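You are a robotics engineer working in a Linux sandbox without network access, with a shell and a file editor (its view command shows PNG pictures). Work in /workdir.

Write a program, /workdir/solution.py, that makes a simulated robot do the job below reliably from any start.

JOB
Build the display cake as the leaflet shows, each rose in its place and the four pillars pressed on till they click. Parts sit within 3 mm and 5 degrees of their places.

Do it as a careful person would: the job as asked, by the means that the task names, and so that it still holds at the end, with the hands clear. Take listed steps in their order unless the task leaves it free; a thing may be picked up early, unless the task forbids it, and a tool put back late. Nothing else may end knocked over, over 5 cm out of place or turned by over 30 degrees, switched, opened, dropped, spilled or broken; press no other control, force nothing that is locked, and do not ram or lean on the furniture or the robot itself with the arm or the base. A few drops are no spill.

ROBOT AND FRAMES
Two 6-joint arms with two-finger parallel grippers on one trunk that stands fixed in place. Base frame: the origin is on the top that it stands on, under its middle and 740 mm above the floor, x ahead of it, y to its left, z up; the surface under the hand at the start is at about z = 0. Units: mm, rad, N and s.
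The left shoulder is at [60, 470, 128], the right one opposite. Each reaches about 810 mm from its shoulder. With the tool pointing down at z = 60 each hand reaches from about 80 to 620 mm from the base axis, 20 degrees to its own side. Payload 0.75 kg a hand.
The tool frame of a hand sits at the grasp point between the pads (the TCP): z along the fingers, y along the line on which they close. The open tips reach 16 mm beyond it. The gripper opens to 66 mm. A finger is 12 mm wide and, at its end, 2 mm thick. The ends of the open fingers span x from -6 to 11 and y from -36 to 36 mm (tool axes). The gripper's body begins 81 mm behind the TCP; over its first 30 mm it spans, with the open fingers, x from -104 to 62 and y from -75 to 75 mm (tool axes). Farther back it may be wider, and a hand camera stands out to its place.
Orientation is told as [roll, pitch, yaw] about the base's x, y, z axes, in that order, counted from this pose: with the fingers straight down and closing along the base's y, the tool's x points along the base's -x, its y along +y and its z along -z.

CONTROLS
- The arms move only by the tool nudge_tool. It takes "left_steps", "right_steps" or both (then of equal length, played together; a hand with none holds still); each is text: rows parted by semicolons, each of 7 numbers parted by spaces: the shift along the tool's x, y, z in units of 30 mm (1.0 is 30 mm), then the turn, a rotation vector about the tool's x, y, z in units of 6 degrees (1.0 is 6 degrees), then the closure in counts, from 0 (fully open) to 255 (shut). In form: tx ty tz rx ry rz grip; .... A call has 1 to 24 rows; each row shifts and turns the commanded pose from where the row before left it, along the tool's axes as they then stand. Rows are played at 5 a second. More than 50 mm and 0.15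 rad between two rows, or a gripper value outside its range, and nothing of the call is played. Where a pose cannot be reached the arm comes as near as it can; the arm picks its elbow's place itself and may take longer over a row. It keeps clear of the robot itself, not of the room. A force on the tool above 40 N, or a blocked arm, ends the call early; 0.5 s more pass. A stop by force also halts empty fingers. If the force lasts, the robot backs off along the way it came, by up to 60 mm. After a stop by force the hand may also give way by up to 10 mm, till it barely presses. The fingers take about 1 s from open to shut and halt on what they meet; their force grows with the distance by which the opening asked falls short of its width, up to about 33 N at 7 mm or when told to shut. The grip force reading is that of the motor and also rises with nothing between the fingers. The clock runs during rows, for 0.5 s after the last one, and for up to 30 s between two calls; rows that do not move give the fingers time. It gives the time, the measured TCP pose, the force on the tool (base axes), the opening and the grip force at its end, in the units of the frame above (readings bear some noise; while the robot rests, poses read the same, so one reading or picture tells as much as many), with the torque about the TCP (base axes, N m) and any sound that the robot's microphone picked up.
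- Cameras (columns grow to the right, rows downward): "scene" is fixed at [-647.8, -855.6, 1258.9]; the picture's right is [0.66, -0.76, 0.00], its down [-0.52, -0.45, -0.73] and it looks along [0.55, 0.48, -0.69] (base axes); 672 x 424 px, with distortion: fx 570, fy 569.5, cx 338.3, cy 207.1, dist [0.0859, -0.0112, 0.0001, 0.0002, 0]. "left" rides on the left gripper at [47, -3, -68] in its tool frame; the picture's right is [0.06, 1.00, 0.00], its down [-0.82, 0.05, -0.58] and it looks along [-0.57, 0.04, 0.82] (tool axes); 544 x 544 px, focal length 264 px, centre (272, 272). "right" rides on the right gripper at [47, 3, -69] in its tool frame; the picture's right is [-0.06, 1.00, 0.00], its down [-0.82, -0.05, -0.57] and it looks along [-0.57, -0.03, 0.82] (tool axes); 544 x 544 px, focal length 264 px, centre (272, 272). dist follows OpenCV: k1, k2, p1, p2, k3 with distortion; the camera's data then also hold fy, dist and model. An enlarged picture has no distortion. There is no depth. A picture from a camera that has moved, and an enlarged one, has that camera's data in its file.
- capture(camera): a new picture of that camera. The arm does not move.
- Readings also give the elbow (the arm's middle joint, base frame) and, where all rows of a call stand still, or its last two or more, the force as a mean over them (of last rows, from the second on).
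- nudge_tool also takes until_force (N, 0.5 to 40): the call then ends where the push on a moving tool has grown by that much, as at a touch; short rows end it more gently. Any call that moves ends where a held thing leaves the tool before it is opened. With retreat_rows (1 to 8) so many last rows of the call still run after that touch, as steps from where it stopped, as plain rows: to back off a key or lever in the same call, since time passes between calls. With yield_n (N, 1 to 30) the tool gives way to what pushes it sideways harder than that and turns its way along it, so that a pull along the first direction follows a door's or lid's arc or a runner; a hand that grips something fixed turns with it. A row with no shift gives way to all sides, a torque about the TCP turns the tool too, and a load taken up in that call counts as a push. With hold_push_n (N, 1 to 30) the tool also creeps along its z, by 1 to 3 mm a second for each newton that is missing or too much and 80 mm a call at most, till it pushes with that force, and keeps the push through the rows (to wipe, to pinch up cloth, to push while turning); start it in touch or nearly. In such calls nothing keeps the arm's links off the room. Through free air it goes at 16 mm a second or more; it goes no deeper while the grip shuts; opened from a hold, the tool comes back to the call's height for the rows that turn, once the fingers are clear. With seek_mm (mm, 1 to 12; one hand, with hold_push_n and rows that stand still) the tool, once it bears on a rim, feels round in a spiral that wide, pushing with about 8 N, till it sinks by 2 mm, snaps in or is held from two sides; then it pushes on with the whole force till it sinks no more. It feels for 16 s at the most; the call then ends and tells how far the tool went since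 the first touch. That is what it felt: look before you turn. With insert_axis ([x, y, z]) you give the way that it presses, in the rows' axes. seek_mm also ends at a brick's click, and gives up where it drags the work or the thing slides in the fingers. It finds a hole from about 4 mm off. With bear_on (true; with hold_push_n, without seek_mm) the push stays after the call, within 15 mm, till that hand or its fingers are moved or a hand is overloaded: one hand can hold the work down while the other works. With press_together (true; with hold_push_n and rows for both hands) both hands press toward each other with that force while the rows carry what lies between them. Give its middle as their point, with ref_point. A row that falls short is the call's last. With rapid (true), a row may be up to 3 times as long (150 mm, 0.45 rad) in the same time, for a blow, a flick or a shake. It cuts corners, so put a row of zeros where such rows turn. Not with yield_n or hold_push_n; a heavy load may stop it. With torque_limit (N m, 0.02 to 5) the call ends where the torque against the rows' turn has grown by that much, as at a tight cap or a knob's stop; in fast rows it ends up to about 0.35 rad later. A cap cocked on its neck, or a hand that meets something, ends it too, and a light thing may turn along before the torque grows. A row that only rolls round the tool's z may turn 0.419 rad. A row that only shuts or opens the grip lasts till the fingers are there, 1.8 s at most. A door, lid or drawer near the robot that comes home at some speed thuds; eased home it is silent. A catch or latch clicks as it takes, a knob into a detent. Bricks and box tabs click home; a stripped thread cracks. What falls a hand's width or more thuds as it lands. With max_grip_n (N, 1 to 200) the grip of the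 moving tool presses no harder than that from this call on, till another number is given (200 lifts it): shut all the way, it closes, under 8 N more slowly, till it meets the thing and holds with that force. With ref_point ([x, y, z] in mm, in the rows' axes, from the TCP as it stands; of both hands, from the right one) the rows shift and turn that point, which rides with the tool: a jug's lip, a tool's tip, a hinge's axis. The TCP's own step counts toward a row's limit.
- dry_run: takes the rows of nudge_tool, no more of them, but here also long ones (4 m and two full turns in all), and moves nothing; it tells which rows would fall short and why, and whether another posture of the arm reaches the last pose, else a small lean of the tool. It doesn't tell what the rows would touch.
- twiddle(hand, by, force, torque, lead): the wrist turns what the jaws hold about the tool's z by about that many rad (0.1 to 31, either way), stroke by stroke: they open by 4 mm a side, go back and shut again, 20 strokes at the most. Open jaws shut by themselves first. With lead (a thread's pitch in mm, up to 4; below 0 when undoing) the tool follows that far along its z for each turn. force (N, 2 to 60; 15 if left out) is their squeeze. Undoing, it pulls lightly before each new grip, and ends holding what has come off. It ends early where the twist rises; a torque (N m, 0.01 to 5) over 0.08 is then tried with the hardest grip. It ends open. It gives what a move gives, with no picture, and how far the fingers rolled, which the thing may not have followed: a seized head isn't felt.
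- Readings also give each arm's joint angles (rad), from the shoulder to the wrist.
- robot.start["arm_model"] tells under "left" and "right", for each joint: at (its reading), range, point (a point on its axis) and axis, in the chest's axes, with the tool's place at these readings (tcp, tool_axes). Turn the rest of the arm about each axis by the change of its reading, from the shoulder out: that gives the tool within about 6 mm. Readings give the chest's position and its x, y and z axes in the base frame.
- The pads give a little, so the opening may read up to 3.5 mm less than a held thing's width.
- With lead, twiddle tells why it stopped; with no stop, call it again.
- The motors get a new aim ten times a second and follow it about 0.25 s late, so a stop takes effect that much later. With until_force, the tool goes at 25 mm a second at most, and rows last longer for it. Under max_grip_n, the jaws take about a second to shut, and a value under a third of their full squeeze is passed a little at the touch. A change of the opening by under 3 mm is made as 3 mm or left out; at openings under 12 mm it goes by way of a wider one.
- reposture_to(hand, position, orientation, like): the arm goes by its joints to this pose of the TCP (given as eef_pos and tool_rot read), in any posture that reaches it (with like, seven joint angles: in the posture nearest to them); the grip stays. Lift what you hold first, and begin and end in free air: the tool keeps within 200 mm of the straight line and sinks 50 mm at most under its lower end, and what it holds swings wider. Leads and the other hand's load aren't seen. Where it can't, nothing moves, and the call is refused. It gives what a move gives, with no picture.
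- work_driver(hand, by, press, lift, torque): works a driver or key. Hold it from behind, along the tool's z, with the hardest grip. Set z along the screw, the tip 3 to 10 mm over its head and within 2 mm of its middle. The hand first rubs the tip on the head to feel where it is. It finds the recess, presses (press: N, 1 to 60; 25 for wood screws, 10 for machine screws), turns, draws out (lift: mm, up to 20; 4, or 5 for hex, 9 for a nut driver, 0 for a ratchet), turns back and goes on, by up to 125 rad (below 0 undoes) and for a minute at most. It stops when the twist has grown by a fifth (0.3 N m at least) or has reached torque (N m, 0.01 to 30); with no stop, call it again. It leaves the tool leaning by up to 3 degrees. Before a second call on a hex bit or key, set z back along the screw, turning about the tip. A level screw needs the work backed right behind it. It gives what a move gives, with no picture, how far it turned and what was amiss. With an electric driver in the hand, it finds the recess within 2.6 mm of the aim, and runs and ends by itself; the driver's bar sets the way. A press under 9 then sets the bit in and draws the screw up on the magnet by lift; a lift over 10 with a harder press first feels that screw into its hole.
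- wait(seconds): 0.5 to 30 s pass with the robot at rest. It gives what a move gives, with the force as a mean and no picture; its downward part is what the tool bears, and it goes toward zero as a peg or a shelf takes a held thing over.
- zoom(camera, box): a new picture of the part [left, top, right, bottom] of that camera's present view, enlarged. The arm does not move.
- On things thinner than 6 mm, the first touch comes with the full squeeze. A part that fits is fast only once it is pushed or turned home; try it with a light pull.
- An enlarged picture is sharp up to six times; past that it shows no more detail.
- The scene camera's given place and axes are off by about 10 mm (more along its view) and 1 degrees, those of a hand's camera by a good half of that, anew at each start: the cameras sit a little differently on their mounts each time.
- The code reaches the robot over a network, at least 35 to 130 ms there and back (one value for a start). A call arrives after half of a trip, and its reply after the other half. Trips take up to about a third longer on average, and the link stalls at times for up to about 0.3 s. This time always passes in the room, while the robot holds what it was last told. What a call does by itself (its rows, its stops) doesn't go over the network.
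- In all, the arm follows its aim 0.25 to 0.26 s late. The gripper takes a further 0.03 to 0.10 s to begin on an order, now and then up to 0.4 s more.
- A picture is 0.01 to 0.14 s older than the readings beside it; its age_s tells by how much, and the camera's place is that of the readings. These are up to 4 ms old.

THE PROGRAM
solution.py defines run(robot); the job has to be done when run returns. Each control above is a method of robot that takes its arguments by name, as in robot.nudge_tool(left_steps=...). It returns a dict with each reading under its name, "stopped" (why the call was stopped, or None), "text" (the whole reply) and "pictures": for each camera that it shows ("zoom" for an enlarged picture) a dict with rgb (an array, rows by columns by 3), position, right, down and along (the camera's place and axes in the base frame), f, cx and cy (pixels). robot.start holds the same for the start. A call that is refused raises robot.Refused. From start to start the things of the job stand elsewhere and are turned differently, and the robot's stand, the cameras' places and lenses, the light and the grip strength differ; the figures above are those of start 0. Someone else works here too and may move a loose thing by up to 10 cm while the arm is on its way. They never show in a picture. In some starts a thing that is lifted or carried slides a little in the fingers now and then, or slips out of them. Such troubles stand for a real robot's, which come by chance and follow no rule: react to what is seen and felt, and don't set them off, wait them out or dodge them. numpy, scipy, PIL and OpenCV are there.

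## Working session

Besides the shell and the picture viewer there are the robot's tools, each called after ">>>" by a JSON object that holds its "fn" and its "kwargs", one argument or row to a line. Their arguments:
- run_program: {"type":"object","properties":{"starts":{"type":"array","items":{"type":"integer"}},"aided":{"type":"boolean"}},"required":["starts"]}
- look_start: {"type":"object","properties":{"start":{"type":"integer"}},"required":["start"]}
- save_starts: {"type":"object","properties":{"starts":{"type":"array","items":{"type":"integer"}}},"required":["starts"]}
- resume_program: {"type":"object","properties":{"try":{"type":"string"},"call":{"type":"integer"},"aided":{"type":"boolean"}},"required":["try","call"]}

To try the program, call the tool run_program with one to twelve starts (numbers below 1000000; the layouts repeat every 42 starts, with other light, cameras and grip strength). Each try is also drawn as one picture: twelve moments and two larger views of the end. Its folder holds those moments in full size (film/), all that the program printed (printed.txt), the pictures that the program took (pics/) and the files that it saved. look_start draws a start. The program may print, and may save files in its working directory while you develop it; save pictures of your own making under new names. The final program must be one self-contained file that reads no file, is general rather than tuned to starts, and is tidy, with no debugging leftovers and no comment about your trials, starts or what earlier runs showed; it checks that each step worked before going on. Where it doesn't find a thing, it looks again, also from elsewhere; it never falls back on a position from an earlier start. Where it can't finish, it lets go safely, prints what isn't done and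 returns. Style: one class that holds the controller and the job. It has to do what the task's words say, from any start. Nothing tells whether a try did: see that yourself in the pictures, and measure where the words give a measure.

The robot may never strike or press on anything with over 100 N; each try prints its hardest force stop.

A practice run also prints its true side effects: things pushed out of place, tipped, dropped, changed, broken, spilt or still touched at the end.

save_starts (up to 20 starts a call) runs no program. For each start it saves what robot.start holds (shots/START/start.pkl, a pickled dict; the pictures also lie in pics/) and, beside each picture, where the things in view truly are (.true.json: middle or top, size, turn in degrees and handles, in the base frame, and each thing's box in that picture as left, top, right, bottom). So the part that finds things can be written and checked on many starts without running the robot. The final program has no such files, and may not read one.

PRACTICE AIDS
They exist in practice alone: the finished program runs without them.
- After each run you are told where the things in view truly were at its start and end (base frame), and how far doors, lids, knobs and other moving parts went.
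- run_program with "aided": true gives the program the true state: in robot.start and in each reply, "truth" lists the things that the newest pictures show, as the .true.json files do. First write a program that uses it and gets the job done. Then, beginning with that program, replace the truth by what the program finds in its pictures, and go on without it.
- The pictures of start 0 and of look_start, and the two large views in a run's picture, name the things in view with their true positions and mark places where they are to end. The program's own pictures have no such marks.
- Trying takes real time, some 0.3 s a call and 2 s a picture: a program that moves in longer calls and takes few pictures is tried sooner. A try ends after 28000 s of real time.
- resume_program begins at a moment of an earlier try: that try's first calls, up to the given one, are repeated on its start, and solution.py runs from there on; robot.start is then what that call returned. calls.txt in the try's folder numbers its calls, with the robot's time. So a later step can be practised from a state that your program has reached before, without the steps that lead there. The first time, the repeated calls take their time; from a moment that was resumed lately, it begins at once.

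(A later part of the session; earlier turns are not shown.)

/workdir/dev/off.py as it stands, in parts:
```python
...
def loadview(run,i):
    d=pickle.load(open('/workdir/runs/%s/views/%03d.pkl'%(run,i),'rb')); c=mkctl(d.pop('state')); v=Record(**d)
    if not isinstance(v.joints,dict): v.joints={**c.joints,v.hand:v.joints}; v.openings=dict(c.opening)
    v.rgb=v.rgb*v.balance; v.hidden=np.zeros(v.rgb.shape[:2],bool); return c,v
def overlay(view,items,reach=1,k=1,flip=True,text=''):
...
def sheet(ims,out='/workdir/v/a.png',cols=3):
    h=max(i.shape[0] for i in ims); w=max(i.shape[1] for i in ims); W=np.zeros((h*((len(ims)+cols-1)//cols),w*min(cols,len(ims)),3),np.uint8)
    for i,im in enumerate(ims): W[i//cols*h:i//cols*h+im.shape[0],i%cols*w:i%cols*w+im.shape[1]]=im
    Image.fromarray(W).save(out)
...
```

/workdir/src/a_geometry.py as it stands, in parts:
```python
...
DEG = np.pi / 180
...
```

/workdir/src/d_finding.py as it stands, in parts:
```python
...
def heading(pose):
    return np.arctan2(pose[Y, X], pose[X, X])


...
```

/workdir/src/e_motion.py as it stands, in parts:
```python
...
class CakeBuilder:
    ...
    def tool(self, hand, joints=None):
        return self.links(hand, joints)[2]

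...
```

```bash
cd /workdir; grep -n -A140 '===== upper plate' runs/027_start42/log.txt | cut -c1-200 | head -110
```

```text
230:[778 994 v175] ===== upper plate
231-[786 1008 v177]   found upper plate [ 376.8 -210.7   -0.6] tilt 0.5 az 148 head 7.8
232-[786 1008 v177] inspect [ 376.8 -210.7   -0.6] tilt 0.5 az 148 head 7.8 
233-[788 1010 v177] plan ('right', True, 28.5, 44.5, 0.02, 'grip', '[-2.6 -1.5 34.3] tilt 155.0 az 30 head -150.0', 'target', '[299.9   2.7 153. ] tilt 0.0 az -133 head 46.8') 
234-[801 1024 v178] pick (True, 27.0, 32.9) 
235-[803 1026 v179] in hand True 0.20 moved [-0.2 -0.8  1.3 -0.2  0.6 -0.2] open 27.0
236-[803 1026 v179] turn changed 90
237-[807 1034 v180] in hand True 0.70 moved [-0.1  0.   0.1 -0.  -0.  -0.5] open 27.0
238-[812 1041 v183] over cake q=0.82 at [ 3.1 -2.7 36.9] lean [-0.9  0.9] head 81.3 surprise [ 0.1  0.2 -0.2 -0.   0.1 -6.5] cake moved [ 0.5 -0.1  0.9]
239-[812 1041 v183] watch ('left', 'right') 
240-[817 1045 v185] over cake q=0.78 at [ 0.4 -0.6 20. ] lean [-0.3  1.4] head 90.6 surprise [-1.  -0.5  0.8  0.   1.3  1.1] cake moved [ 0.4 -0.2  0.6]
241-[823 1050 v187] over cake q=0.86 at [ 0.4  0.5 12.3] lean [-0.4 -0.7] head 89.4 surprise [ 0.8  0.2 -0.7 -0.4 -0.8 -0.4] cake moved [-0.1  0.5  0.1]
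242-[829 1055 v187] lower (8.0, array([ 1. ,  0. ,  8. ,  0.1, -0.6, -0.2]), array([ 0.6, -0.5, 13.1])) 
243-[829 1055 v187] insert False 
244-[833 1058 v189] over cake q=0.83 at [-0.   0.7 22. ] lean [-0.8  0.2] head 89.8 surprise [ 0.1 -0.2 -0.6 -1.1  0.6  0. ] cake moved [ 0.2  0.2 -0.1]
245-[843 1066 v191] over cake q=0.87 at [ 0.5  0.5 13.3] lean [0.  0.1] head 89.9 surprise [-0.2 -0.1  0.3  0.1  0.2 -0.1] cake moved [-0.2 -0.3 -0. ]
246-[852 1074 v191] lower (7.5, array([ 1.1,  0.2,  7.5, -0.1, -0.6, -0.3]), array([3.5, 2.8, 7.4])) 
247-[852 1074 v191] insert False 
248-[856 1077 v193] over cake q=0.84 at [-0.9  0.1 21.5] lean [-1.   0.1] head 90.3 surprise [-0.2 -0.1 -0.2 -0.7  0.5  0.2] cake moved [-0.1  0.  -0. ]
249-[864 1083 v195] over cake q=0.82 at [ 0.6 -1.3 15.6] lean [0.  0.8] head 90.5 surprise [-1.  -0.6  1.   0.   0.8  0.4] cake moved [0.  0.2 0. ]
250-[870 1089 v195] lower (8.4, array([ 0.7,  0.2,  8.4, -0.1, -0.2, -0.1]), array([3. , 4.5, 7.5])) 
251-[870 1089 v195] insert False 
252-[874 1092 v197] over cake q=0.86 at [-0.2  1.4 24.1] lean [-1.3 -0.2] head 90.4 surprise [ 0.6  0.1 -1.  -0.9  0.2  0.1] cake moved [-0.  -0.1 -0. ]
253-[880 1097 v199] over cake q=0.84 at [-0.3 -1.  14.7] lean [0.1 0.7] head 89.0 surprise [-0.8 -0.3  0.6  0.1  1.  -1. ] cake moved [0.3 0.5 0. ]
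254-[889 1105 v199] lower (8.4, array([ 0.5, -0. ,  8.4,  0.3, -0.6, -0.4]), array([ 2.3,  0.7, 10.3])) 
255-[889 1105 v199] insert False 
256-[893 1108 v201] over cake q=0.89 at [-0.  -0.  20.1] lean [-0.1  0.2] head 89.8 surprise [ 0.2  0.2 -0.6 -0.3  0.7  0.4] cake moved [0.1 0.1 0. ]
257-[898 1112 v203] over cake q=0.92 at [ 0.7 -0.4 14.4] lean [-0. -0.] head 90.4 surprise [-0.3 -0.3  0.3 -0.1 -0.2  0.6] cake moved [-0.  -0.1  0. ]
258-[906 1119 v203] lower (7.8, array([ 0.7,  0.6,  7.8, -0.2, -0.6,  0.1]), array([ 0.6, -0.6, 12.9])) 
259-[906 1119 v203] insert False 
260-[910 1122 v205] over cake q=0.88 at [-0.6  0.3 23.2] lean [-1.2  0.1] head 90.8 surprise [-0.1 -0.2 -0.2 -0.8  0.7  0.4] cake moved [ 0.1  0.1 -0.1]
261-[916 1127 v207] over cake q=0.93 at [ 0.1  0.8 15.2] lean [-0.3 -0.3] head 89.7 surprise [-0.1 -0.2  0.1 -0.  -0.1 -0.3] cake moved [-0.  -0.1  0.1]
262-[926 1136 v207] lower (7.8, array([ 1. , -0.2,  7.8, -0.2, -0.4, -0.1]), array([2.5, 2.3, 8.7])) 
263-[926 1136 v207] insert False 
264-[930 1139 v209] over cake q=0.91 at [ 0.7  1.  20.2] lean [-0.6  0.1] head 89.4 surprise [-0.1 -0.1 -0.1 -0.5  0.5 -0.2] cake moved [ 0.1 -0.  -0. ]
265-[935 1143 v211] over cake q=0.95 at [-0.2 -0.7 12.6] lean [0.  0.3] head 90.4 surprise [-0.1 -0.1  0.2  0.2  0.1  0.5] cake moved [-0.1  0.   0. ]
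266-[944 1151 v211] lower (7.7, array([ 1.6,  0.6,  7.7, -0.2, -0.7, -0. ]), array([ 2. ,  1.1, 12.1])) 
267-[944 1151 v211] insert False 
268-[948 1154 v213] over cake q=0.92 at [ 0.1  0.8 25.4] lean [-1.  -0.1] head 90.4 surprise [-0.2 -0.2 -0.  -0.7  0.6  0.1] cake moved [ 0.  -0.1  0. ]
269-[956 1161 v215] over cake q=0.91 at [ 0.2 -0.2 11.8] lean [0.1 0.1] head 89.7 surprise [-0.1 -0.1  0.1 -0.1  0.1 -0.1] cake moved [0.  0.3 0. ]
270-[959 1164 v215] lower (7.7, array([ 1.1,  0.3,  7.7, -0. , -1. , -0.2]), array([-1.5, -2.6, 10.2])) 
271-[959 1164 v215] insert False 
272-[960 1165 v215] fit_part None (11s cpu)
273-[960 1165 v215] GIVE UP right 27.0
274-[961 1170 v215] > put_down [ 327.  -265.5    0. ] tilt 0.0 az 0 head 90.0
275-[963 1171 v216] in hand True 0.95 moved [-0.2 -0.2 -0.2 -0.9  1.1  0.2] open 27.0
276-[967 1179 v217] in hand True 0.98 moved [-0.1 -0.1  0.  -0.2  0.3  0. ] open 27.0
277-[974 1185 v217] lower (0.7, array([ 0.3, -0.4,  0.7, -0.1, -0.1,  0.1]), array([ 0.4, -0.6,  1.6])) 
278-[976 1187 v217] put_down None 
279-[982 1196 v219]   found upper plate [ 327.2 -265.4   -0.3] tilt 0.4 az 166 head -2.4
280-[982 1196 v219] inspect [ 327.2 -265.4   -0.3] tilt 0.4 az 166 head -2.4 
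281-[984 1198 v219] plan ('right', True, 28.5, 44.5, 0.19, 'grip', '[-1.5 -2.6 34.3] tilt 155.0 az 60 head -120.0', 'target', '[300.9   3.5 153. ] tilt 0.0 az -59 head 63.4') 
282-[999 1214 v220] pick (True, 27.0, 32.5) 
283-[1001 1216 v221] in hand True 0.11 moved [-1.6 -1.6  3.7  1.5  2.  -0.6] open 27.0
284-[1001 1216 v221] turn changed 90
285-[1005 1224 v222] in hand True 0.37 moved [ 2.4  2.3 -0.8  4.7 -5.8  0.3] open 27.0
286-[1010 1231 v225] over cake q=0.94 at [ 0.7 -1.3 30.8] lean [-2.6 -0.6] head 93.6 surprise [-0.6 -1.2 -2.5 -6.2  3.8  2.6] cake moved [-0.5 -0.8 -2.2]
287-[1010 1231 v225] watch ('left', 'right') 
288-[1016 1235 v227] over cake q=0.92 at [ 0.1 -0.8 21. ] lean [-0.1  0.2] head 89.8 surprise [-0.   0.   0.1  0.1 -0.1 -0.3] cake moved [-0.3 -0.  -0.1]
289-[1021 1240 v229] over cake q=0.93 at [-0.  -0.1 15. ] lean [-0.   0.3] head 90.0 surprise [-0.1 -0.1  0.3 -0.1  0.3 -0.1] cake moved [ 0.4  0.1 -0.1]
290-[1029 1247 v229] lower (0.4, array([ 0.2, -0.2,  0.4,  0.1, -0.2, -0.4]), array([-1.7, -3.8,  0.9])) 
291-[1032 1248 v231] over cake q=0.86 at [0.1 0.3 0.6] lean [ 0.2 -0.1] head 88.8 surprise [-0.1 -0.   0.2  0.2  0.1 -0.9] cake moved [ 0.1 -0.2 -0. ]
292-[1032 1248 v231] insert True 
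293-[1032 1248 v231] fit_part ('left', 'right') 
294-[1037 1253 v233] over cake q=0.91 at [0.4 0.7 0.6] lean [ 0.3 -0.2] head 88.5 surprise [ 0.2 -0.3  0.   0.  -0.1 -0.3] cake moved [ 0.  -0.1  0. ]
295-[1037 1253 v233] add upper plate True
296-[1037 1253 v233] SAVED step10
297-[1037 1253 v233] ===== top tier
298-[1045 1269 v235]   found top tier [381.  212.7  -0.1] tilt 0.6 az 151 head 0.2
299-[1045 1269 v235] inspect [381.  212.7  -0.1] tilt 0.6 az 151 head 0.2 
300-[1047 1270 v235] plan ('left', True, 40.0, 56.0, 0.15, 'grip', '[14.1 27.1 52.8] tilt 165.0 az -30 head 150.0', 'target', '[301.    3.1 165. ] tilt 0.0 az -75 head -14.1') 
301-[1060 1285 v236] pick (True, 36.3, 4.5) 
302-[1062 1286 v237] in hand True 0.80 moved [-2.7 -0.2  0.2 -0.2 -0.2  1.7] open 36.3
303-[1062 1286 v237] turn changed -15
304-[1066 1293 v238] in hand True 0.74 moved [ 0.1 -0.  -0.1  0.1 -0.1  0.5] open 36.3
305-[1071 1298 v241] over cake q=0.84 at [ 2.2  0.7 53.5] lean [-0.5 -0.1] head -13.8 surprise [ 0.6 -0.5  0.   0.1 -0.1  0.2] cake moved [ 0.6 -0.8 -0.6]
306-[1071 1298 v241] watch ('left', 'right') 
307-[1077 1303 v243] over cake q=0.83 at [-1.7 -0.9 32.9] lean [0.2 0.1] head -15.1 surprise [-0.2 -0.1  0.2 -0.2  0.   0.1] cake moved [ 0.1 -0.1 -0. ]
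308-[1085 1309 v245] over cake q=0.84 at [ 0.7 -0.2 26.3] lean [-0.2 -0.1] head -15.0 surprise [ 0.1  0.4 -0.2  0.  -0.1 -0. ] cake moved [-0.1  0.3 -0. ]
309-[1096 1318 v245] lower (0.6, array([-0.8, -0.6,  0.6, -0.2,  0.2,  0.2]), array([ 2. , -2. ,  0.8])) 
310-[1099 1320 v247] over cake q=0.83 at [-1.  -0.5  0.6] lean [0.3 0.3] head -14.9 surprise [ 0.1 -0.1 -0.1 -0.  -0.  -0.2] cake moved [-0.1 -0.1 -0.1]
311-[1099 1320 v247] insert True 
312-[1099 1320 v247] fit_part ('left', 'right') 
313-[1104 1324 v249] over cake q=0.86 at [-1.  -0.2  0.3] lean [ 0.1 -0. ] head -15.2 surprise [ 0.1  0.2 -0.3  0.3 -0.1 -0.3] cake moved [ 0.1 -0.1  0. ]
314-[1104 1324 v249] add top tier True
315-[1104 1324 v249] SAVED step11
316-[1104 1324 v249] ===== topper
317-[1112 1337 v251]   found topper [439.2 401.5   1.4] tilt 0.4 az 170 head 25.1
318-[1112 1337 v251] inspect [439.2 401.5   1.4] tilt 0.4 az 170 head 25.1 
319-[1114 1340 v251] plan ('left', True, 12.0, 28.0, 0.4, 'grip', '[-0.  -4.2 49.2] tilt 135.0 az 90 head -90.0', 'target', '[299.7   2.  202. ] tilt 0.0 az -91 head -179.7') 
320-[1130 1360 v252] pick (True, 11.2, 13.3) 
321-[1132 1362 v253] in hand True 1.00 moved [-0.3 -0.3 -0.1 -0.6  0.1 -0.2] open 11.2
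322-[1132 1362 v253] turn changed 180
323-[1138 1380 v254] in hand True 0.98 moved [ 0.  -1.5 -2.5 -0.9 -0.1 -0.3] open 11.2
324-[1144 1389 v257] over cake q=0.87 at [ 3.9  5.2 41.1] lean [-1.3 -0.2] head 179.1 surprise [-0.3  1.3 -0.2  0.9  0.   0.5] cake moved [ 0.1 -1.3  1.2]
325-[1144 1389 v257] watch ('left', 'right') 
326-[1150 1393 v259] over cake q=0.93 at [-0.7 -0.8 22.7] lean [-0.1  0.1] head 177.6 surprise [ 0.   0.4  0.1  0.2  0.  -0. ] cake moved [-0.2  0.1  2.4]
327-[1157 1398 v261] over cake q=0.88 at [-0.   0.8 15.2] lean [-0.1 -0.3] head 179.5 surprise [-0.2 -0.1  0.  -0.1  0.1  0.1] cake moved [ 0.2 -0.   0.6]
328-[1167 1407 v261] lower (0.2, array([ 1.4, -0.6,  0.2, -0.2, -0.2, -0.5]), array([-3.1,  4.7, -2.3])) 
329-[1170 1408 v263] over cake q=0.71 at [-0.5 -0.4  0.4] lean [-0.1 -0. ] head 179.7 surprise [-0.2  0.1  0.   0.2  0.2  0.3] cake moved [-0.7  0.8  0.1]
330-[1170 1408 v263] insert True 
331-[1170 1408 v263] fit_part ('left', 'right') 
332-[1175 1412 v265] over cake q=0.81 at [-0.6 -0.2 -0.1] lean [-0.1  0.1] head 179.4 surprise [ 0.  -0.2 -0.5  0.1  0.  -0.5] cake moved [ 0.1  0.  -0.1]
333-[1175 1412 v265] add topper True
334-[1180 1426 v265] real time 1266.0073580741882 cpu 107.678655278
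335-[1180 1426 v265] SAVED end
```

```bash
cd /workdir; sed -n '/SAVED step1/,/add pink/p' runs/027_start49/log.txt | cut -c1-190 | head -90
```

```text
[186 361 v55] SAVED step1
[186 361 v55] ===== red rose
[193 373 v57]   found pink rose [594.  191.4   0.3] tilt 0.3 az 40 head 7.9
[193 373 v57] inspect [594.  191.4   0.3] tilt 0.3 az 40 head 7.9 
[199 384 v59]   found red rose [246.8 265.3  18.5] tilt 90.3 az -66 head 111.2
[199 384 v59] inspect [246.8 265.3  18.5] tilt 90.3 az -66 head 111.2 
[201 387 v59] plan ('left', False, 37.0, 53.0, 4.5, 'grip', '[-9.  0. 29.] tilt 90.0 az 0 head 180.0', 'target', '[203.1 173.9  20.7] tilt 90.0 az 60 head 60.0') 
[211 398 v60] pick (True, 35.3, 8.4) 
[211 398 v60] > put_down [203.1 173.9  20.7] tilt 90.0 az 60 head 60.0
[213 400 v61] in hand True 0.96 moved [ 0.3  0.4  0.1 -0.4 -0.2  0.5] open 35.3
[218 409 v62] in hand True 0.96 moved [ 0.6 -0.   0.1 -0.1 -0.6 -0.2] open 35.3
[223 414 v62] lower (-0.1, array([ 0.1,  0.7,  0.1, -0. , -0.1,  0.3]), array([ 1.3, -2.9, -0.9])) 
[225 416 v62] put_down None 
[231 425 v64]   found red rose [203.9 173.4  19.6] tilt 90.9 az 59 head -120.9
[231 425 v64] inspect [203.9 173.4  19.6] tilt 90.9 az 59 head -120.9 
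[233 428 v64] plan ('left', True, 37.0, 53.0, 2.56, 'grip', '[-5.7  0.  39. ] tilt 125.0 az 0 head 180.0', 'target', '[325.7  -1.   70. ] tilt 0.0 az 18 head -132.0') 
[243 443 v65] pick (True, 35.3, 7.8) 
[245 444 v66] in hand True 0.93 moved [ 0.9  0.1  0.  -0.4 -0.2  0.3] open 35.3
[245 444 v66] turn changed -135
[250 457 v67] in hand True 0.95 moved [ 1.9  0.1  0.1  0.1 -0.6  0.5] open 35.0
[255 463 v70] over cake q=0.92 at [ 1.3  0.5 43.3] lean [0.3 0.4] head -134.1 surprise [-0.1 -0.2  0.1  0.1 -0.4 -0.1] cake moved [0.  0.2 0.1]
[255 463 v70] watch ('left', 'right') 
[261 467 v72] over cake q=0.89 at [ 0.4  0.  25.1] lean [ 0.1 -0.4] head -135.4 surprise [-0.3  0.2  0.1 -0.2  0.3 -0.3] cake moved [-0.   0.1  0.1]
[266 471 v74] over cake q=0.86 at [-0.4  0.2 19.5] lean [ 0.1 -0.2] head -134.8 surprise [ 0.2 -0.2 -0.   0.1  0.1  0.1] cake moved [-0.2 -0.1 -0.1]
[273 477 v74] lower (0.5, array([ 0.8,  0.1,  0.5, -0.1, -0.3,  0.1]), array([-4.7,  4.4, -0.3])) 
[276 478 v76] over cake q=0.81 at [-0.1 -0.5  0.2] lean [-0.3  0.6] head -135.0 surprise [-0.1  0.2 -0.3  0.6  0.1  0. ] cake moved [-0.1 -0.3  0.1]
[276 478 v76] insert True 
[276 478 v76] fit_part ('left', 'right') 
[281 482 v78] over cake q=0.83 at [-0.  -0.1  0.2] lean [-0.5 -0.4] head -134.6 surprise [-0.5 -0.3  0.  -0.5  0.8  0.4] cake moved [0.2 0.2 0. ]
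[281 482 v78] add red rose True
[281 482 v78] SAVED step2
[281 482 v78] ===== pink rose
[289 498 v80]   found pink rose [594.1 191.5   0. ] tilt 0.2 az 87 head 4.4
[289 498 v80] inspect [594.1 191.5   0. ] tilt 0.2 az 87 head 4.4 
[291 501 v80] plan ('left', True, 28.0, 44.0, 1.64, 'grip', '[-5.6  1.5 38.9] tilt 140.0 az -15 head 165.0', 'target', '[254.5  49.   66.8] tilt 0.0 az -64 head -57.1') 
[295 506 v80] NOTE None ['heard: thud']
[296 506 v81] pick (False, 44.1, 0.0) 
[303 518 v83] spot_near pink rose 2 3 [] 4s
[303 518 v83] inspect None 
[312 532 v86]   found pink rose [673.  175.8  33.1] tilt 138.0 az -4 head 176.2
[316 538 v87] spot_near pink rose 1 3 [] 2s
[316 538 v87] inspect None 
[343 583 v95]   found pink rose [674.3 175.6  33.2] tilt 138.0 az -8 head 171.8
[347 592 v96]   found pink rose [674.3 177.6  32.7] tilt 138.4 az -3 head 177.1
[347 592 v96] inspect [674.3 177.6  32.7] tilt 138.4 az -3 head 177.1 
[350 595 v97] spot_near pink rose 1 3 [] 2s
[350 595 v97] inspect None 
[370 631 v103]   found pink rose [673.9 175.6  33.2] tilt 138.0 az -8 head 172.4
[374 640 v104]   found pink rose [674.  177.4  33.1] tilt 138.3 az -3 head 177.2
[374 640 v104] inspect [674.  177.4  33.1] tilt 138.3 az -3 head 177.2 
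[378 643 v105]   found pink rose [674.  178.1  33.1] tilt 138.3 az -2 head 177.5
[378 643 v105] inspect [674.  178.1  33.1] tilt 138.3 az -2 head 177.5 
[380 653 v105] plan ('left', False, 28.0, 44.0, 4.44, 'grip', '[ 0. -0. 15.] tilt 0.0 az 180 head 180.0', 'target', '[174.6  98.3  36.2] tilt 180.0 az 0 head -75.0') (7s cpu)
[396 673 v106] pick (True, 26.2, 4.5) 
[396 673 v106] > put_down [174.6  98.3  36.2] tilt 180.0 az 0 head -75.0
[398 675 v107] in hand True 0.98 moved [ 1.6  1.2  0.3  1.7 -1.7 -0.5] open 26.2
[404 687 v108] in hand True 0.98 moved [-0.1 -0.5  1.3 -1.2 -0.1  0.9] open 26.2
[411 693 v108] lower (0.8, array([-0.1, -0.1, -0.8,  0.1, -0.1,  0.1]), array([-0.7,  0.1,  4.1])) 
[413 695 v108] put_down None 
[419 704 v110]   found pink rose [174.9  97.9  36.3] tilt 179.7 az 47 head 178.9
[419 704 v110] inspect [174.9  97.9  36.3] tilt 179.7 az 47 head 178.9 
[421 707 v110] plan ('left', False, 28.0, 44.0, 9.26, 'grip', '[-2.   7.5 18.2] tilt 45.0 az -75 head -75.0', 'target', '[229.  232.1  15.5] tilt 90.0 az 80 head 170.0') 
[434 727 v111] pick (True, 26.2, 8.6) 
[434 727 v111] > put_down [229.  232.1  15.5] tilt 90.0 az 80 head 170.0
[436 728 v112] in hand True 0.90 moved [ 0.9  0.2 -0.6 -0.6  0.2  0.3] open 26.2
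[440 739 v113] in hand True 0.91 moved [ 0.5 -2.6  2.8  0.4  0.6 -0.2] open 26.2
[446 744 v113] lower (-0.2, array([ 0.5, -0.1,  0.4, -0.2,  0. ,  0.3]), array([-1.2,  2.2,  2. ])) 
[448 747 v113] put_down None 
[456 758 v115]   found pink rose [228.8 231.8  14.9] tilt 90.5 az 80 head -101.0
[456 758 v115] spot_near pink rose 2 3 [('[229.  231.6  14. ] tilt 90.6 az 80 head -52.3', np.float64(0.7)), ('[228.7 232.1  15.7] tilt 94.0 az 80 head -130.6', np.float64(0.69))] 4s
[456 758 v115] inspect [229.  231.6  14. ] tilt 90.6 az 80 head -52.3 (5s cpu)
[458 764 v115] plan ('left', True, 28.0, 44.0, 5.1, 'grip', '[-6.4  0.  38.4] tilt 135.0 az 0 head 180.0', 'target', '[254.5  49.   66.8] tilt 0.0 az -157 head -57.1') 
[470 782 v116] pick (True, 26.2, 4.0) 
[472 783 v117] in hand True 0.80 moved [ 0.1  0.1 -0.1 -0.4  0.8  0.5] open 26.2
[472 783 v117] turn changed -60
[477 795 v118] in hand True 0.89 moved [ 2.9  0.   0.3 -0.1 -3.2  2.1] open 26.2
[482 802 v121] over cake q=0.82 at [ 7.   0.1 43.9] lean [-2.6  3.6] head -57.5 surprise [ 0.2  0.  -0.  -0.3 -1.2 -0.2] cake moved [-0.1  0.2 -0.1]
[482 802 v121] watch ('left', 'right') 
[488 807 v123] over cake q=0.82 at [ 0.9  0.5 27.8] lean [-0.  -0.2] head -60.1 surprise [-0.4  0.1  0.2 -0.1  0.4 -0.1] cake moved [ 0.2 -0.1  0. ]
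[494 811 v125] over cake q=0.82 at [ 0.2  0.1 20.9] lean [-0.1  0.2] head -59.8 surprise [ 0.4 -0.3 -0.1 -0.1 -0.2  0.1] cake moved [-0.1  0.   0.1]
[512 826 v125] lower (-0.1, array([ 1.1,  0.2, -0.1, -0.3, -0.4,  0.4]), array([ 0.8, -3.2,  0.9])) 
[515 828 v127] over cake q=0.75 at [ 1.  -1.   0.4] lean [-0.9  1.2] head -59.5 surprise [ 0.5  0.   0.4  0.4 -1.1  0.1] cake moved [-0.1 -0.2 -0.1]
[515 828 v127] insert True 
[515 828 v127] fit_part ('left', 'right') 
[520 832 v129] over cake q=0.85 at [ 0.7 -0.4  0.2] lean [-0.4  0.4] head -59.5 surprise [-0.6  0.1 -0.1 -0.1  1.  -0.1] cake moved [ 0.1 -0.   0. ]
[520 832 v129] add pink rose True
[1308 1698 v303] SAVED step10
[1308 1698 v303] ===== top tier
[1316 1714 v305]   found top tier [423.9 239.2   0.2] tilt 0.4 az -126 head -2.0
[1316 1714 v305] inspect [423.9 239.2   0.2] tilt 0.4 az -126 head -2.0 
```

```bash
cd /workdir; cat dev/off.py dev/t40.py
```

```text
import sys,pickle,glob,json,time
exec(''.join(open(f).read() for f in sorted(glob.glob('/workdir/src/[a-h]_*.py'))))
np.set_printoptions(precision=2,suppress=True,linewidth=200)
from PIL import Image
def mkview(P):
    return Record(pose=camera_pose(P),f=P['f'],centre=np.array([P['cx'],P['cy']]),rgb=P['rgb'].astype(np.float32),hidden=np.zeros(P['rgb'].shape[:2],bool))
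def mkctl(state):
    for t in state['things']+[h for h in state['held'].values() if h]:
        if t.kind in SHAPES: t.shape=SHAPES[t.kind]
    state.setdefault('claim',dict.fromkeys(HANDS)); state.setdefault('built',[state['cake']])
    c=CakeBuilder.__new__(CakeBuilder); vars(c).update(state); c.robot=Record(start=pickle.load(open('/workdir/shots/0/start.pkl','rb'))); return c
def loadview(run,i):
    d=pickle.load(open('/workdir/runs/%s/views/%03d.pkl'%(run,i),'rb')); c=mkctl(d.pop('state')); v=Record(**d)
    if not isinstance(v.joints,dict): v.joints={**c.joints,v.hand:v.joints}; v.openings=dict(c.opening)
    v.rgb=v.rgb*v.balance; v.hidden=np.zeros(v.rgb.shape[:2],bool); return c,v
def overlay(view,items,reach=1,k=1,flip=True,text=''):
    im=cv2.resize(np.clip(view.rgb,0,255).astype(np.uint8),None,fx=k,fy=k,interpolation=cv2.INTER_AREA if k<1 else cv2.INTER_CUBIC)
    hid=cv2.resize(view.hidden.astype(np.uint8),None,fx=k,fy=k)>0
    im[hid&~ndimage.binary_erosion(hid)]=(80,80,255)
    for shape,pose in items:
        e=find_edges(view,shape,pose,reach); u=project(view,carry(pose,e.points))[0]; g=edge_gaps(e,pose)
        for p,f,gg,n in zip(u,e.found,g,0.2*reach+0.3*e.size+e.slack):
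            cv2.circle(im,tuple(int(v) for v in (p*k-.5)*16),14,(0,255,0) if f and abs(gg)<2*n else (255,0,255) if f else (255,255,0),-1,cv2.LINE_AA,4)
    im=np.ascontiguousarray(im[::-1,::-1] if flip else im); cv2.putText(im,str(text),(3,14),0,.45,(255,255,0),1); return im
def sheet(ims,out='/workdir/v/a.png',cols=3):
    h=max(i.shape[0] for i in ims); w=max(i.shape[1] for i in ims); W=np.zeros((h*((len(ims)+cols-1)//cols),w*min(cols,len(ims)),3),np.uint8)
    for i,im in enumerate(ims): W[i//cols*h:i//cols*h+im.shape[0],i%cols*w:i%cols*w+im.shape[1]]=im
    Image.fromarray(W).save(out)
def sup_gaps(e,shape,pose):
    g=np.zeros(len(e.points))
    for i in set(e.pieces):
        m=e.pieces==i; u=project(e.view,carry(pose,shape[i].points))[0]
        g[m]=((e.normals[m]@u.T).max(1)-np.sum(e.spots[m]*e.normals[m],1))*e.size[m]
    return g
def fit_shape(groups,build,par,spread,reaches=(2,1.5,1,1,.6,.6),fixed=(),sig=3,verbose=True):
    """groups: list of [views,pose]; optimises par (dict) and poses"""
    keys=[k for k in par if k not in fixed]; p0=dict(par); spread=np.array(spread,float); org=[g[1] for g in groups]; st=[np.zeros(6) for g in groups]
    def P(i,x):
        m=shift(*org[i][:3,3]); return m@twist(x*spread)@inverse(m)@org[i]
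    for reach in reaches:
        sh=build(par); shs=[build({**par,k:par[k]+1e-2}) for k in keys]
        H=np.eye(len(keys))/sig**2; g=np.array([par[k]-p0[k] for k in keys])/sig**2; back=[]; meds=[]
        for i,(views,_) in enumerate(groups):
            E=[find_edges(v,sh,P(i,st[i]),reach) for v in views]; N=[.2*reach+.3*e.size+e.slack for e in E]
            res=lambda s,x:np.concatenate([(sup_gaps(e,s,P(i,x))/n)[e.found] for e,n in zip(E,N)])
            r=res(sh,st[i])
            J=np.stack([(res(sh,st[i]+d)-r)/1e-4 for d in np.eye(6)*1e-4]+[(res(s,st[i])-r)/1e-2 for s in shs],1)
            w=1/(1+r**2); A=J.T@(J*w[:,None]); b=J.T@(w*r); A[:6,:6]+=np.eye(6); b[:6]+=st[i]
            Ai=np.linalg.inv(A[:6,:6]); H+=A[6:,6:]-A[6:,:6]@Ai@A[:6,6:]; g+=b[6:]-A[6:,:6]@Ai@b[:6]; back.append((Ai,A[:6,6:],b[:6]))
            meds.append(np.median(abs(np.concatenate([(sup_gaps(e,sh,P(i,st[i]))/e.size)[e.found] for e in E]))))
        dx=-np.linalg.solve(H,g)
        for k,v in zip(keys,dx): par[k]+=v
        for i,(Ai,B,b) in enumerate(back):
            st[i]=st[i]-Ai@(b+B@dx); groups[i][1]=P(i,st[i])
    if verbose: print(' '.join('%s=%.2f(%.2f)'%(k,par[k],s) for k,s in zip(keys,np.sqrt(np.diag(np.linalg.inv(H))))),'| med px %.2f'%np.median(meds))
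    return par
exec(open('/workdir/dev/off.py').read())
run=sys.argv[1]; ims=[]
for i in map(int,sys.argv[2:]):
    c,v=loadview(run,i); items=[(t.shape,t.pose) for t in c.built]+[(h.shape,c.tool(k)@h.pose) for k,h in c.held.items() if h]
    ims.append(overlay(v,[],k=500/len(v.rgb),text=i))
sheet(ims)
```

```bash
cd /workdir; cat > dev/t60.py <<'E'
exec(open('/workdir/dev/off.py').read())
run=sys.argv[1]; ims=[]
for i in map(int,sys.argv[2:]):
    c,v=loadview(run,i); items=[(t.shape,t.pose) for t in c.built]+[(h.shape,c.tool(k)@h.pose) for k,h in c.held.items() if h]
    ims.append(overlay(v,items,k=700/len(v.rgb),text=i))
sheet(ims,cols=2)
E
python dev/t60.py 027_start42 213 214 227 228
```

```text
(no output)
```

View /workdir/v/a.png

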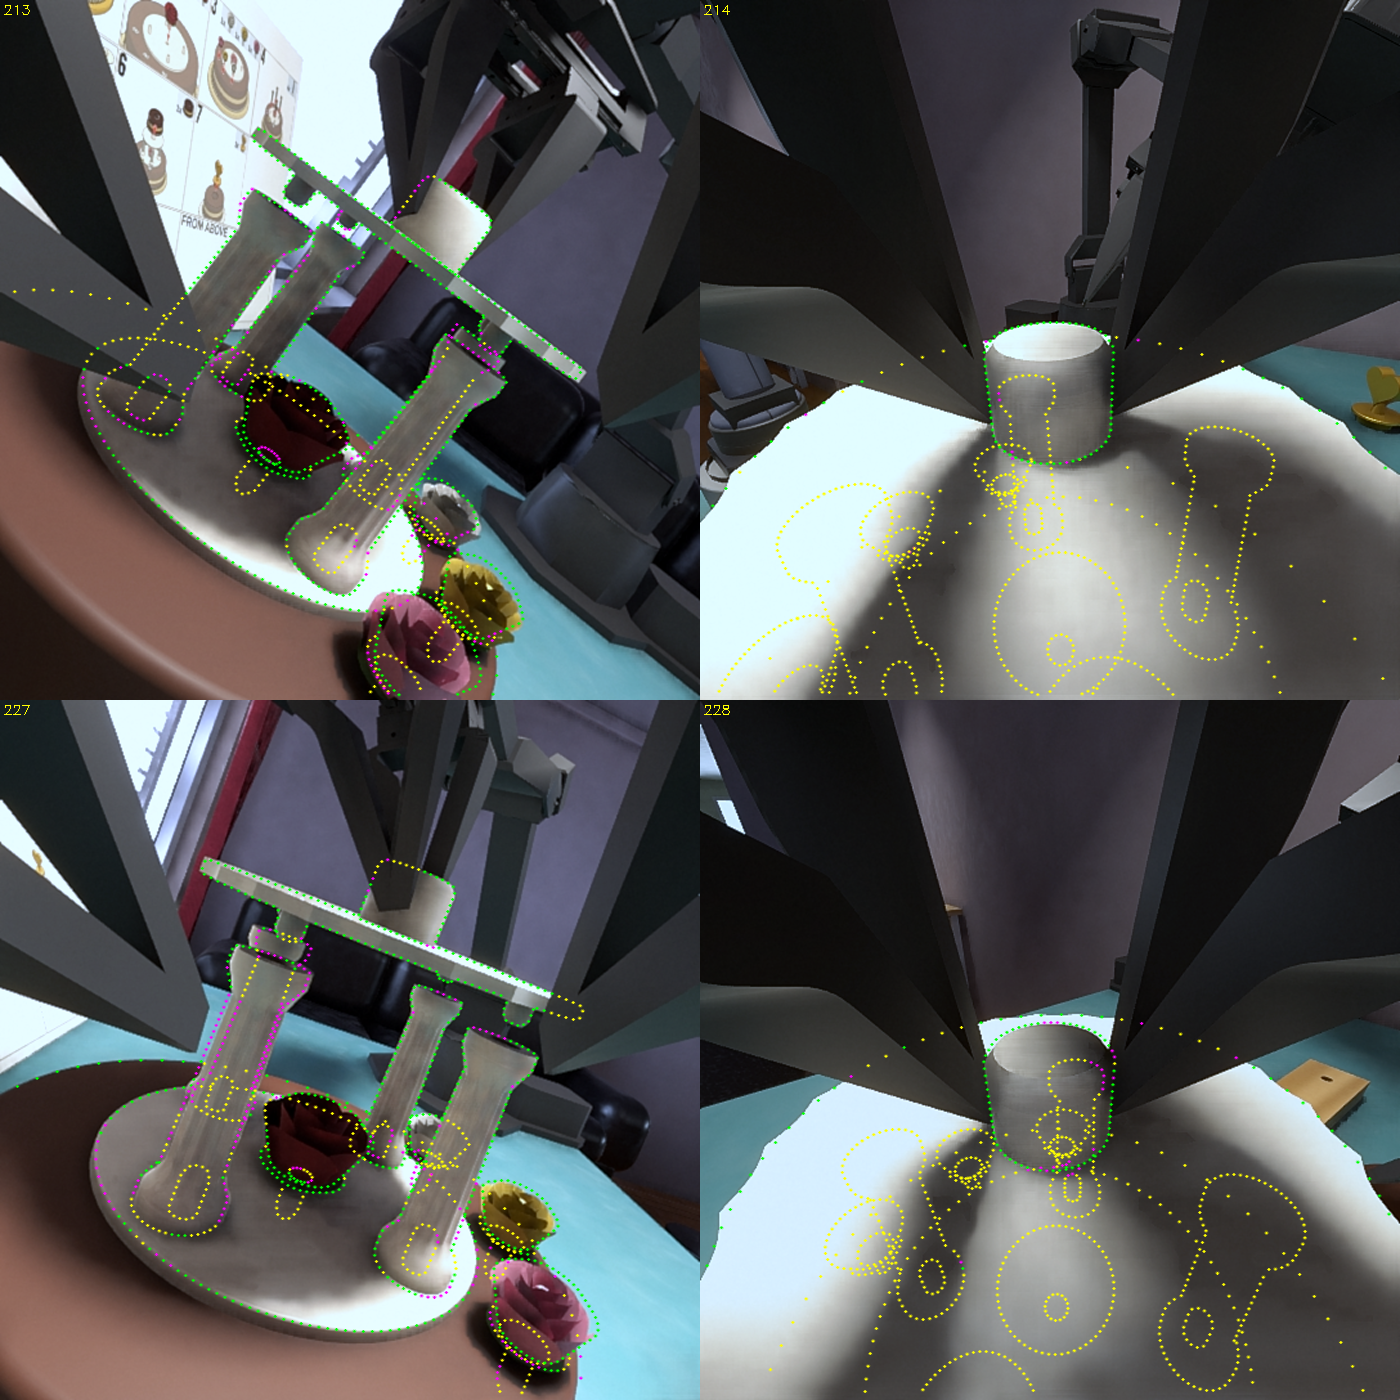

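```bash
cd /workdir; grep -B14 -A16 'GIVE UP' runs/027_start51/log.txt | cut -c1-190; echo; grep -B6 -A18 'GIVE UP' runs/027_start46/log.txt | cut -c1-190;  echo; grep -B6 -A12 'GIVE UP' runs/027_start45/log.txt | cut -c1-190
```

```text
[780 1089 v188] over cake q=0.90 at [-0.2  0.4  0.5] lean [0.2 0. ] head -0.3 surprise [-0.  -0.4  0.  -0.2  0.3  0.1] cake moved [ 0.3 -0.6  0. ]
[780 1089 v188] insert True 
[780 1089 v188] fit_part ('left', 'right') 
[785 1094 v190] over cake q=0.82 at [-0.2  0.3  0.5] lean [ 0.1 -0.1] head -0.5 surprise [-0.4  0.7  0.   0.1 -0.1 -0.3] cake moved [-0.4  0.9 -0.1]
[785 1094 v190] add upper plate True
[785 1094 v190] SAVED step10
[785 1094 v190] ===== top tier
[793 1110 v192]   found top tier [441.6 138.6  -0. ] tilt 0.6 az 167 head 0.8
[793 1110 v192] inspect [441.6 138.6  -0. ] tilt 0.6 az 167 head 0.8 
[795 1111 v192] plan ('left', True, 40.0, 56.0, 0.99, 'grip', '[19.5 23.6 52.1] tilt 145.0 az -45 head 135.0', 'target', '[372.8 -72.2 165. ] tilt 0.0 az -55 head -2.8') 
[810 1129 v193] pick (True, 35.9, 5.6) 
[812 1130 v194] in hand True 0.91 moved [ 2.5 -2.1 -2.4 -2.7 -6.4 -0.9] open 35.9
[812 1130 v194] turn changed None
[812 1130 v194] fit_part None 
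[812 1130 v194] GIVE UP left 35.9
[812 1130 v194] > put_down [216.1 118.3   0. ] tilt 0.0 az 0 head -15.0
[813 1130 v195] in hand True 0.93 moved [-0.1  0.1  0.1  0.1 -0.   0.2] open 35.9
[818 1138 v196] in hand True 0.95 moved [-0.1 -0.  -0.  -0.1 -0.1  1. ] open 35.9
[824 1144 v196] lower (1.0, array([-0.2, -0.8,  1. , -0.3, -0.1, -0.1]), array([0. , 0.2, 3.2])) 
[826 1147 v196] put_down None 
[833 1157 v198]   found top tier [216.  117.    0.3] tilt 0.7 az 106 head 0.0
[833 1157 v198] inspect [216.  117.    0.3] tilt 0.7 az 106 head 0.0 
[837 1163 v198] plan ('right', True, 40.0, 56.0, 0.89, 'grip', '[30.   5.9 52.5] tilt 155.0 az 105 head -75.0', 'target', '[372.8 -72.2 165. ] tilt 0.0 az -40 head -62.8') 
[858 1189 v199] pick (True, 37.4, 6.7) 
[860 1190 v200] in hand True 0.88 moved [ 0.  -0.6  0.2 -0.1 -0.1 -0.1] open 37.4
[860 1190 v200] turn changed -60
[865 1198 v201] in hand True 0.92 moved [-0.1  0.2 -0.1  0.2  0.1  0.1] open 37.2
[870 1203 v204] over cake q=0.84 at [-2.2  3.2 45.9] lean [-0.3 -0.1] head -59.2 surprise [-0.1  0.3 -0.2  0.2 -0.3 -0.1] cake moved [ 0.7  0.7 -0.1]
[870 1203 v204] watch ('left', 'right') 
[875 1207 v206] over cake q=0.83 at [-0.1 -1.  35.1] lean [-0.2 -0.2] head -60.3 surprise [-0.1 -0.  -0.  -0.   0.  -0. ] cake moved [-0.3 -0.  -0. ]
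[882 1213 v208] over cake q=0.84 at [ 0.6  0.2 27.1] lean [-0.2 -0. ] head -60.2 surprise [ 0.   0.1 -0.1  0.1  0.  -0.2] cake moved [0.1 0.  0. ]

[873 1154 v197] inspect [414.5 373.   -0.5] tilt 0.8 az 113 head 3.4 
[875 1156 v197] plan ('left', True, 40.0, 56.0, 0.77, 'grip', '[-2.1 30.5 52.5] tilt 155.0 az 0 head 180.0', 'target', '[238.8 -67.6 165. ] tilt 0.0 az 102 head -73.8') 
[890 1176 v198] NOTE stopped in row 4 (left hand): the held thing left the tool; the commanded pose is now the measured one ['stopped in row 4 (left hand): the held thing left the tool; the 
[890 1176 v198] pick (True, 22.6, 0.0) 
[890 1176 v198] in hand False 0.89 moved [ 0.  0.  0.  0. -0.  0.] open 22.6
[890 1176 v198] fit_part None 
[890 1176 v198] GIVE UP left 22.6
[895 1183 v199]   found top tier [415.7 372.9  -0.3] tilt 0.1 az -95 head 3.9
[901 1190 v201]   found top tier [415.9 372.9  -0.1] tilt 0.5 az -143 head -1.7
[901 1190 v201] inspect [415.9 372.9  -0.1] tilt 0.5 az -143 head -1.7 
[903 1192 v201] plan ('left', True, 40.0, 56.0, 0.77, 'grip', '[-2.1 30.5 52.5] tilt 155.0 az 0 head 180.0', 'target', '[238.8 -67.6 165. ] tilt 0.0 az 102 head -73.8') 
[914 1205 v202] pick (True, 37.8, 6.0) 
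[916 1206 v203] in hand True 0.95 moved [-3.  -0.8  0.2 -0.1 -0.1 -1.6] open 37.8
[916 1206 v203] turn changed -90
[921 1217 v204] in hand True 0.78 moved [ 0.2 -0.  -0.1 -0.1 -0.3 -0.5] open 37.8
[926 1222 v207] over cake q=0.82 at [-1.5  4.1 49.3] lean [-0.7 -0.6] head -90.4 surprise [ 0.3  0.1 -0.1  0.2  0.2 -0.1] cake moved [ 0.1 -2.2 -0.8]
[926 1222 v207] watch ('left', 'right') 
[932 1227 v209] over cake q=0.83 at [ 0.5 -0.1 32.7] lean [0.1 0.1] head -91.6 surprise [ 0.4  0.1 -0.4 -0.2 -0.3 -1.4] cake moved [-0.2  0.1  0. ]
[942 1235 v211] over cake q=0.83 at [ 0.4 -0.4 27.1] lean [-0.1  0.3] head -91.3 surprise [ 0.1  0.   0.   0.2 -0.2 -1.1] cake moved [ 0.  -0.2 -0.1]
[961 1251 v211] lower (0.0, array([ 0.2,  0.4,  0. ,  0.1, -0.2,  0.2]), array([ 4.1, -8.5,  4.3])) 
[964 1253 v213] over cake q=0.78 at [0.4 0.1 0.2] lean [-0.2  0. ] head -92.4 surprise [-0.1  0.3  0.   0.1  0.1 -2.7] cake moved [ 0.2 -0.2 -0.2]
[964 1253 v213] insert True 
[964 1253 v213] fit_part ('left', 'right') 
[969 1257 v215] over cake q=0.82 at [ 0.2 -0.1  0.2] lean [-0.1 -0.1] head -92.6 surprise [-0.  -0.2  0.  -0.1  0.2 -0.1] cake moved [-0.   0.2  0.1]
[969 1257 v215] add top tier True

[766 1000 v171] plan ('right', True, 28.5, 44.5, 0.12, 'grip', '[-2.1 -2.1 34.3] tilt 155.0 az 45 head -135.0', 'target', '[297.4 -54.  153. ] tilt 0.0 az 108 head 14.4') 
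[783 1018 v172] pick (True, 27.0, 32.6) 
[785 1020 v173] in hand True 0.07 moved [ 0.7 -0.4  0.5 -0.1  0.3  1. ] open 27.0
[786 1022 v173] NOTE stopped in row 7 (right hand): the held thing left the tool; the commanded pose is now the measured one ['stopped in row 7 (right hand): the held thing left the tool; th
[786 1022 v173] travel failed right [295.07 -55.64 223.1 ]
[786 1022 v173] fit_part None 
[786 1022 v173] GIVE UP right 0.0
[791 1028 v174]   found upper plate [ 376. -381.   -0.] tilt 0.1 az -2 head -5.4
[797 1036 v176]   found upper plate [ 375.8 -381.3   -0.1] tilt 0.1 az -101 head 1.4
[797 1036 v176] inspect [ 375.8 -381.3   -0.1] tilt 0.1 az -101 head 1.4 
[799 1038 v176] plan ('right', True, 28.5, 44.5, 0.1, 'grip', '[-2.9  0.8 34.3] tilt 155.0 az -15 head 165.0', 'target', '[297.4 -54.  153. ] tilt 0.0 az 122 head 74.4') 
[813 1054 v177] pick (True, 26.9, 33.2) 
[815 1056 v178] in hand True 0.82 moved [ 0.1 -0.1 -0.1  0.4  0.6  0.5] open 26.9
[815 1056 v178] turn changed 90
[819 1064 v179] in hand True 0.75 moved [ 0.   0.2  0.6 -0.3 -0.4  0.6] open 26.9
[824 1070 v182] over cake q=0.85 at [ 0.8 -2.8 36.2] lean [-0.6  0. ] head 88.1 surprise [ 0.1  0.1  0.1 -0.1 -0.1 -2.1] cake moved [-0.4  0.6  0.2]
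[824 1070 v182] watch ('left', 'right') 
[828 1074 v184] over cake q=0.80 at [ 1.2 -0.9 16.3] lean [-0.2  0.7] head 89.9 surprise [ 0.1  0.1 -0.2  0.2 -0.1  0.1] cake moved [0.1 0.3 0. ]
[834 1079 v186] over cake q=0.83 at [-0.8  0.3 13.2] lean [-0.1 -0.1] head 91.1 surprise [-0.  -0.2  0.1 -0.  -0.   0.7] cake moved [ 0.2  0.1 -0. ]
```

```bash
cd /workdir; cat > dev/t61.py <<'E'
exec(open('/workdir/dev/off.py').read())
import os
for run in sys.argv[1:]:
    out=[]
    for n in ['step%d'%i for i in range(1,12)]+['end']:
        f='%s/%s.pkl'%(run,n)
        if os.path.exists(f):
            s=pickle.load(open(f,'rb'))[0]; out.append(heading(s['cake'].pose)/DEG)
    out=np.array(out); print(run[-7:],np.round(out-out[0],1))
E
python dev/t61.py runs/027_* runs/022_*; python dev/t60.py 027_start42 255 256 257 258
```

```text
start42 [ 0.  -0.1  0.   0.1 -0.  -0.6  1.9  3.   1.4  0.5 -0.2  4. ]
start43 [ 0.  -0.  -0.1  0.  -0.3 -0.2 -0.1 -0.  -0.6 -0.4 -0.8 -1.2]
start44 [ 0.  -0.   0.  -0.  -0.   0.2 -0.1  0.1 -0.1  0.2 -0.1  0. ]
start45 [ 0.  -0.   0.1 -0.4  0.   0.2  0.3  0.3 -0.1  0.1 -0.3 -0.1]
start46 [ 0.  -0.4 -0.1 -0.2 -0.2  1.1  0.5  0.6 -0.1  0.1 -0.8 -1. ]
start47 [ 0.   0.   0.   0.2 -0.   0.1  0.8  0.2 -0.1 -0.1 -0.1 -0.2]
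start48 [ 0.   0.   0.2  0.1  0.1  0.3  0.3  0.2  0.1  0.1 -0.3  1.6]
start49 [ 0.  -0.   0.   0.2  0.6  0.3  0.6  0.6  0.3  0.3  0.2  0.1]
start50 [ 0.  -0.  -0.1  0.2  0.   0.1  0.2 -0.2 -0.5 -0.4 -0.7  0.4]
start51 [ 0.   0.1  0.   0.1 -0.   0.1  0.3  0.2 -0.1 -0.2 -0.3 -0. ]
start52 [ 0.   0.   0.1 -0.  -0.   0.1  0.1 -0.1 -0.3 -0.2 -0.5 -0.4]
start53 [ 0.   0.1  0.1 -0.2  0.1 -0.1  0.2 -0.  -0.2  0.  -0.3 -0.3]
_start0 [ 0.  -0.1 -0.3 -0.1  0.1 -0.2 -0.2 -0.2 -0.3 -0.  -0.7 -0.7]
start10 [ 0.   0.1  0.1  0.1 -0.2  0.1  0.1 -0.1 -0.5 -0.5 -0.6 -0.8]
start15 [ 0.  -0.1 -0.8 -0.8 -0.9 -0.8 -0.7 -1.  -1.1 -0.9 -1.1 -1.4]
start16 [ 0.   0.2  0.   0.3  0.1 -0.   0.7  0.2 -0.3 -0.1 -0.5 -0.6]
start18 [ 0.   0.  -0.  -0.1 -0.1  0.1  0.3  0.2  0.1 -0.1 -0.2 -0.3]
start19 [ 0.   0.1 -0.1 -0.  -0.5 -0.9 -0.7 -1.1 -1.1 -1.  -1.1 -0.9]
_start2 [ 0.   0.  -0.   0.7  0.7  0.8  1.1 -0.2 -0.3 -0.2 -0.3  0.6]
_start4 [ 0.   0.   0.   0.1 -0.   0.   0.5  0.2  0.  -0.3 -0.2 -0.3]
_start6 [ 0.   0.   0.2  0.2  0.8  0.5  0.8  0.9  0.7  0.9  0.5 -0. ]
_start7 [ 0.  -0.   0.2  1.5  1.5  0.4  0.7  1.1  1.1  1.3  0.8  1.1]
_start8 [0.  0.  0.1 0.9 1.3 1.5 2.2 1.7 1.3 1.2 1.  1.5]
_start9 [ 0.   0.3  0.3  1.7  1.7  2.   0.7 -0.3 -0.2 -0.6  0.2  0.3]
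```

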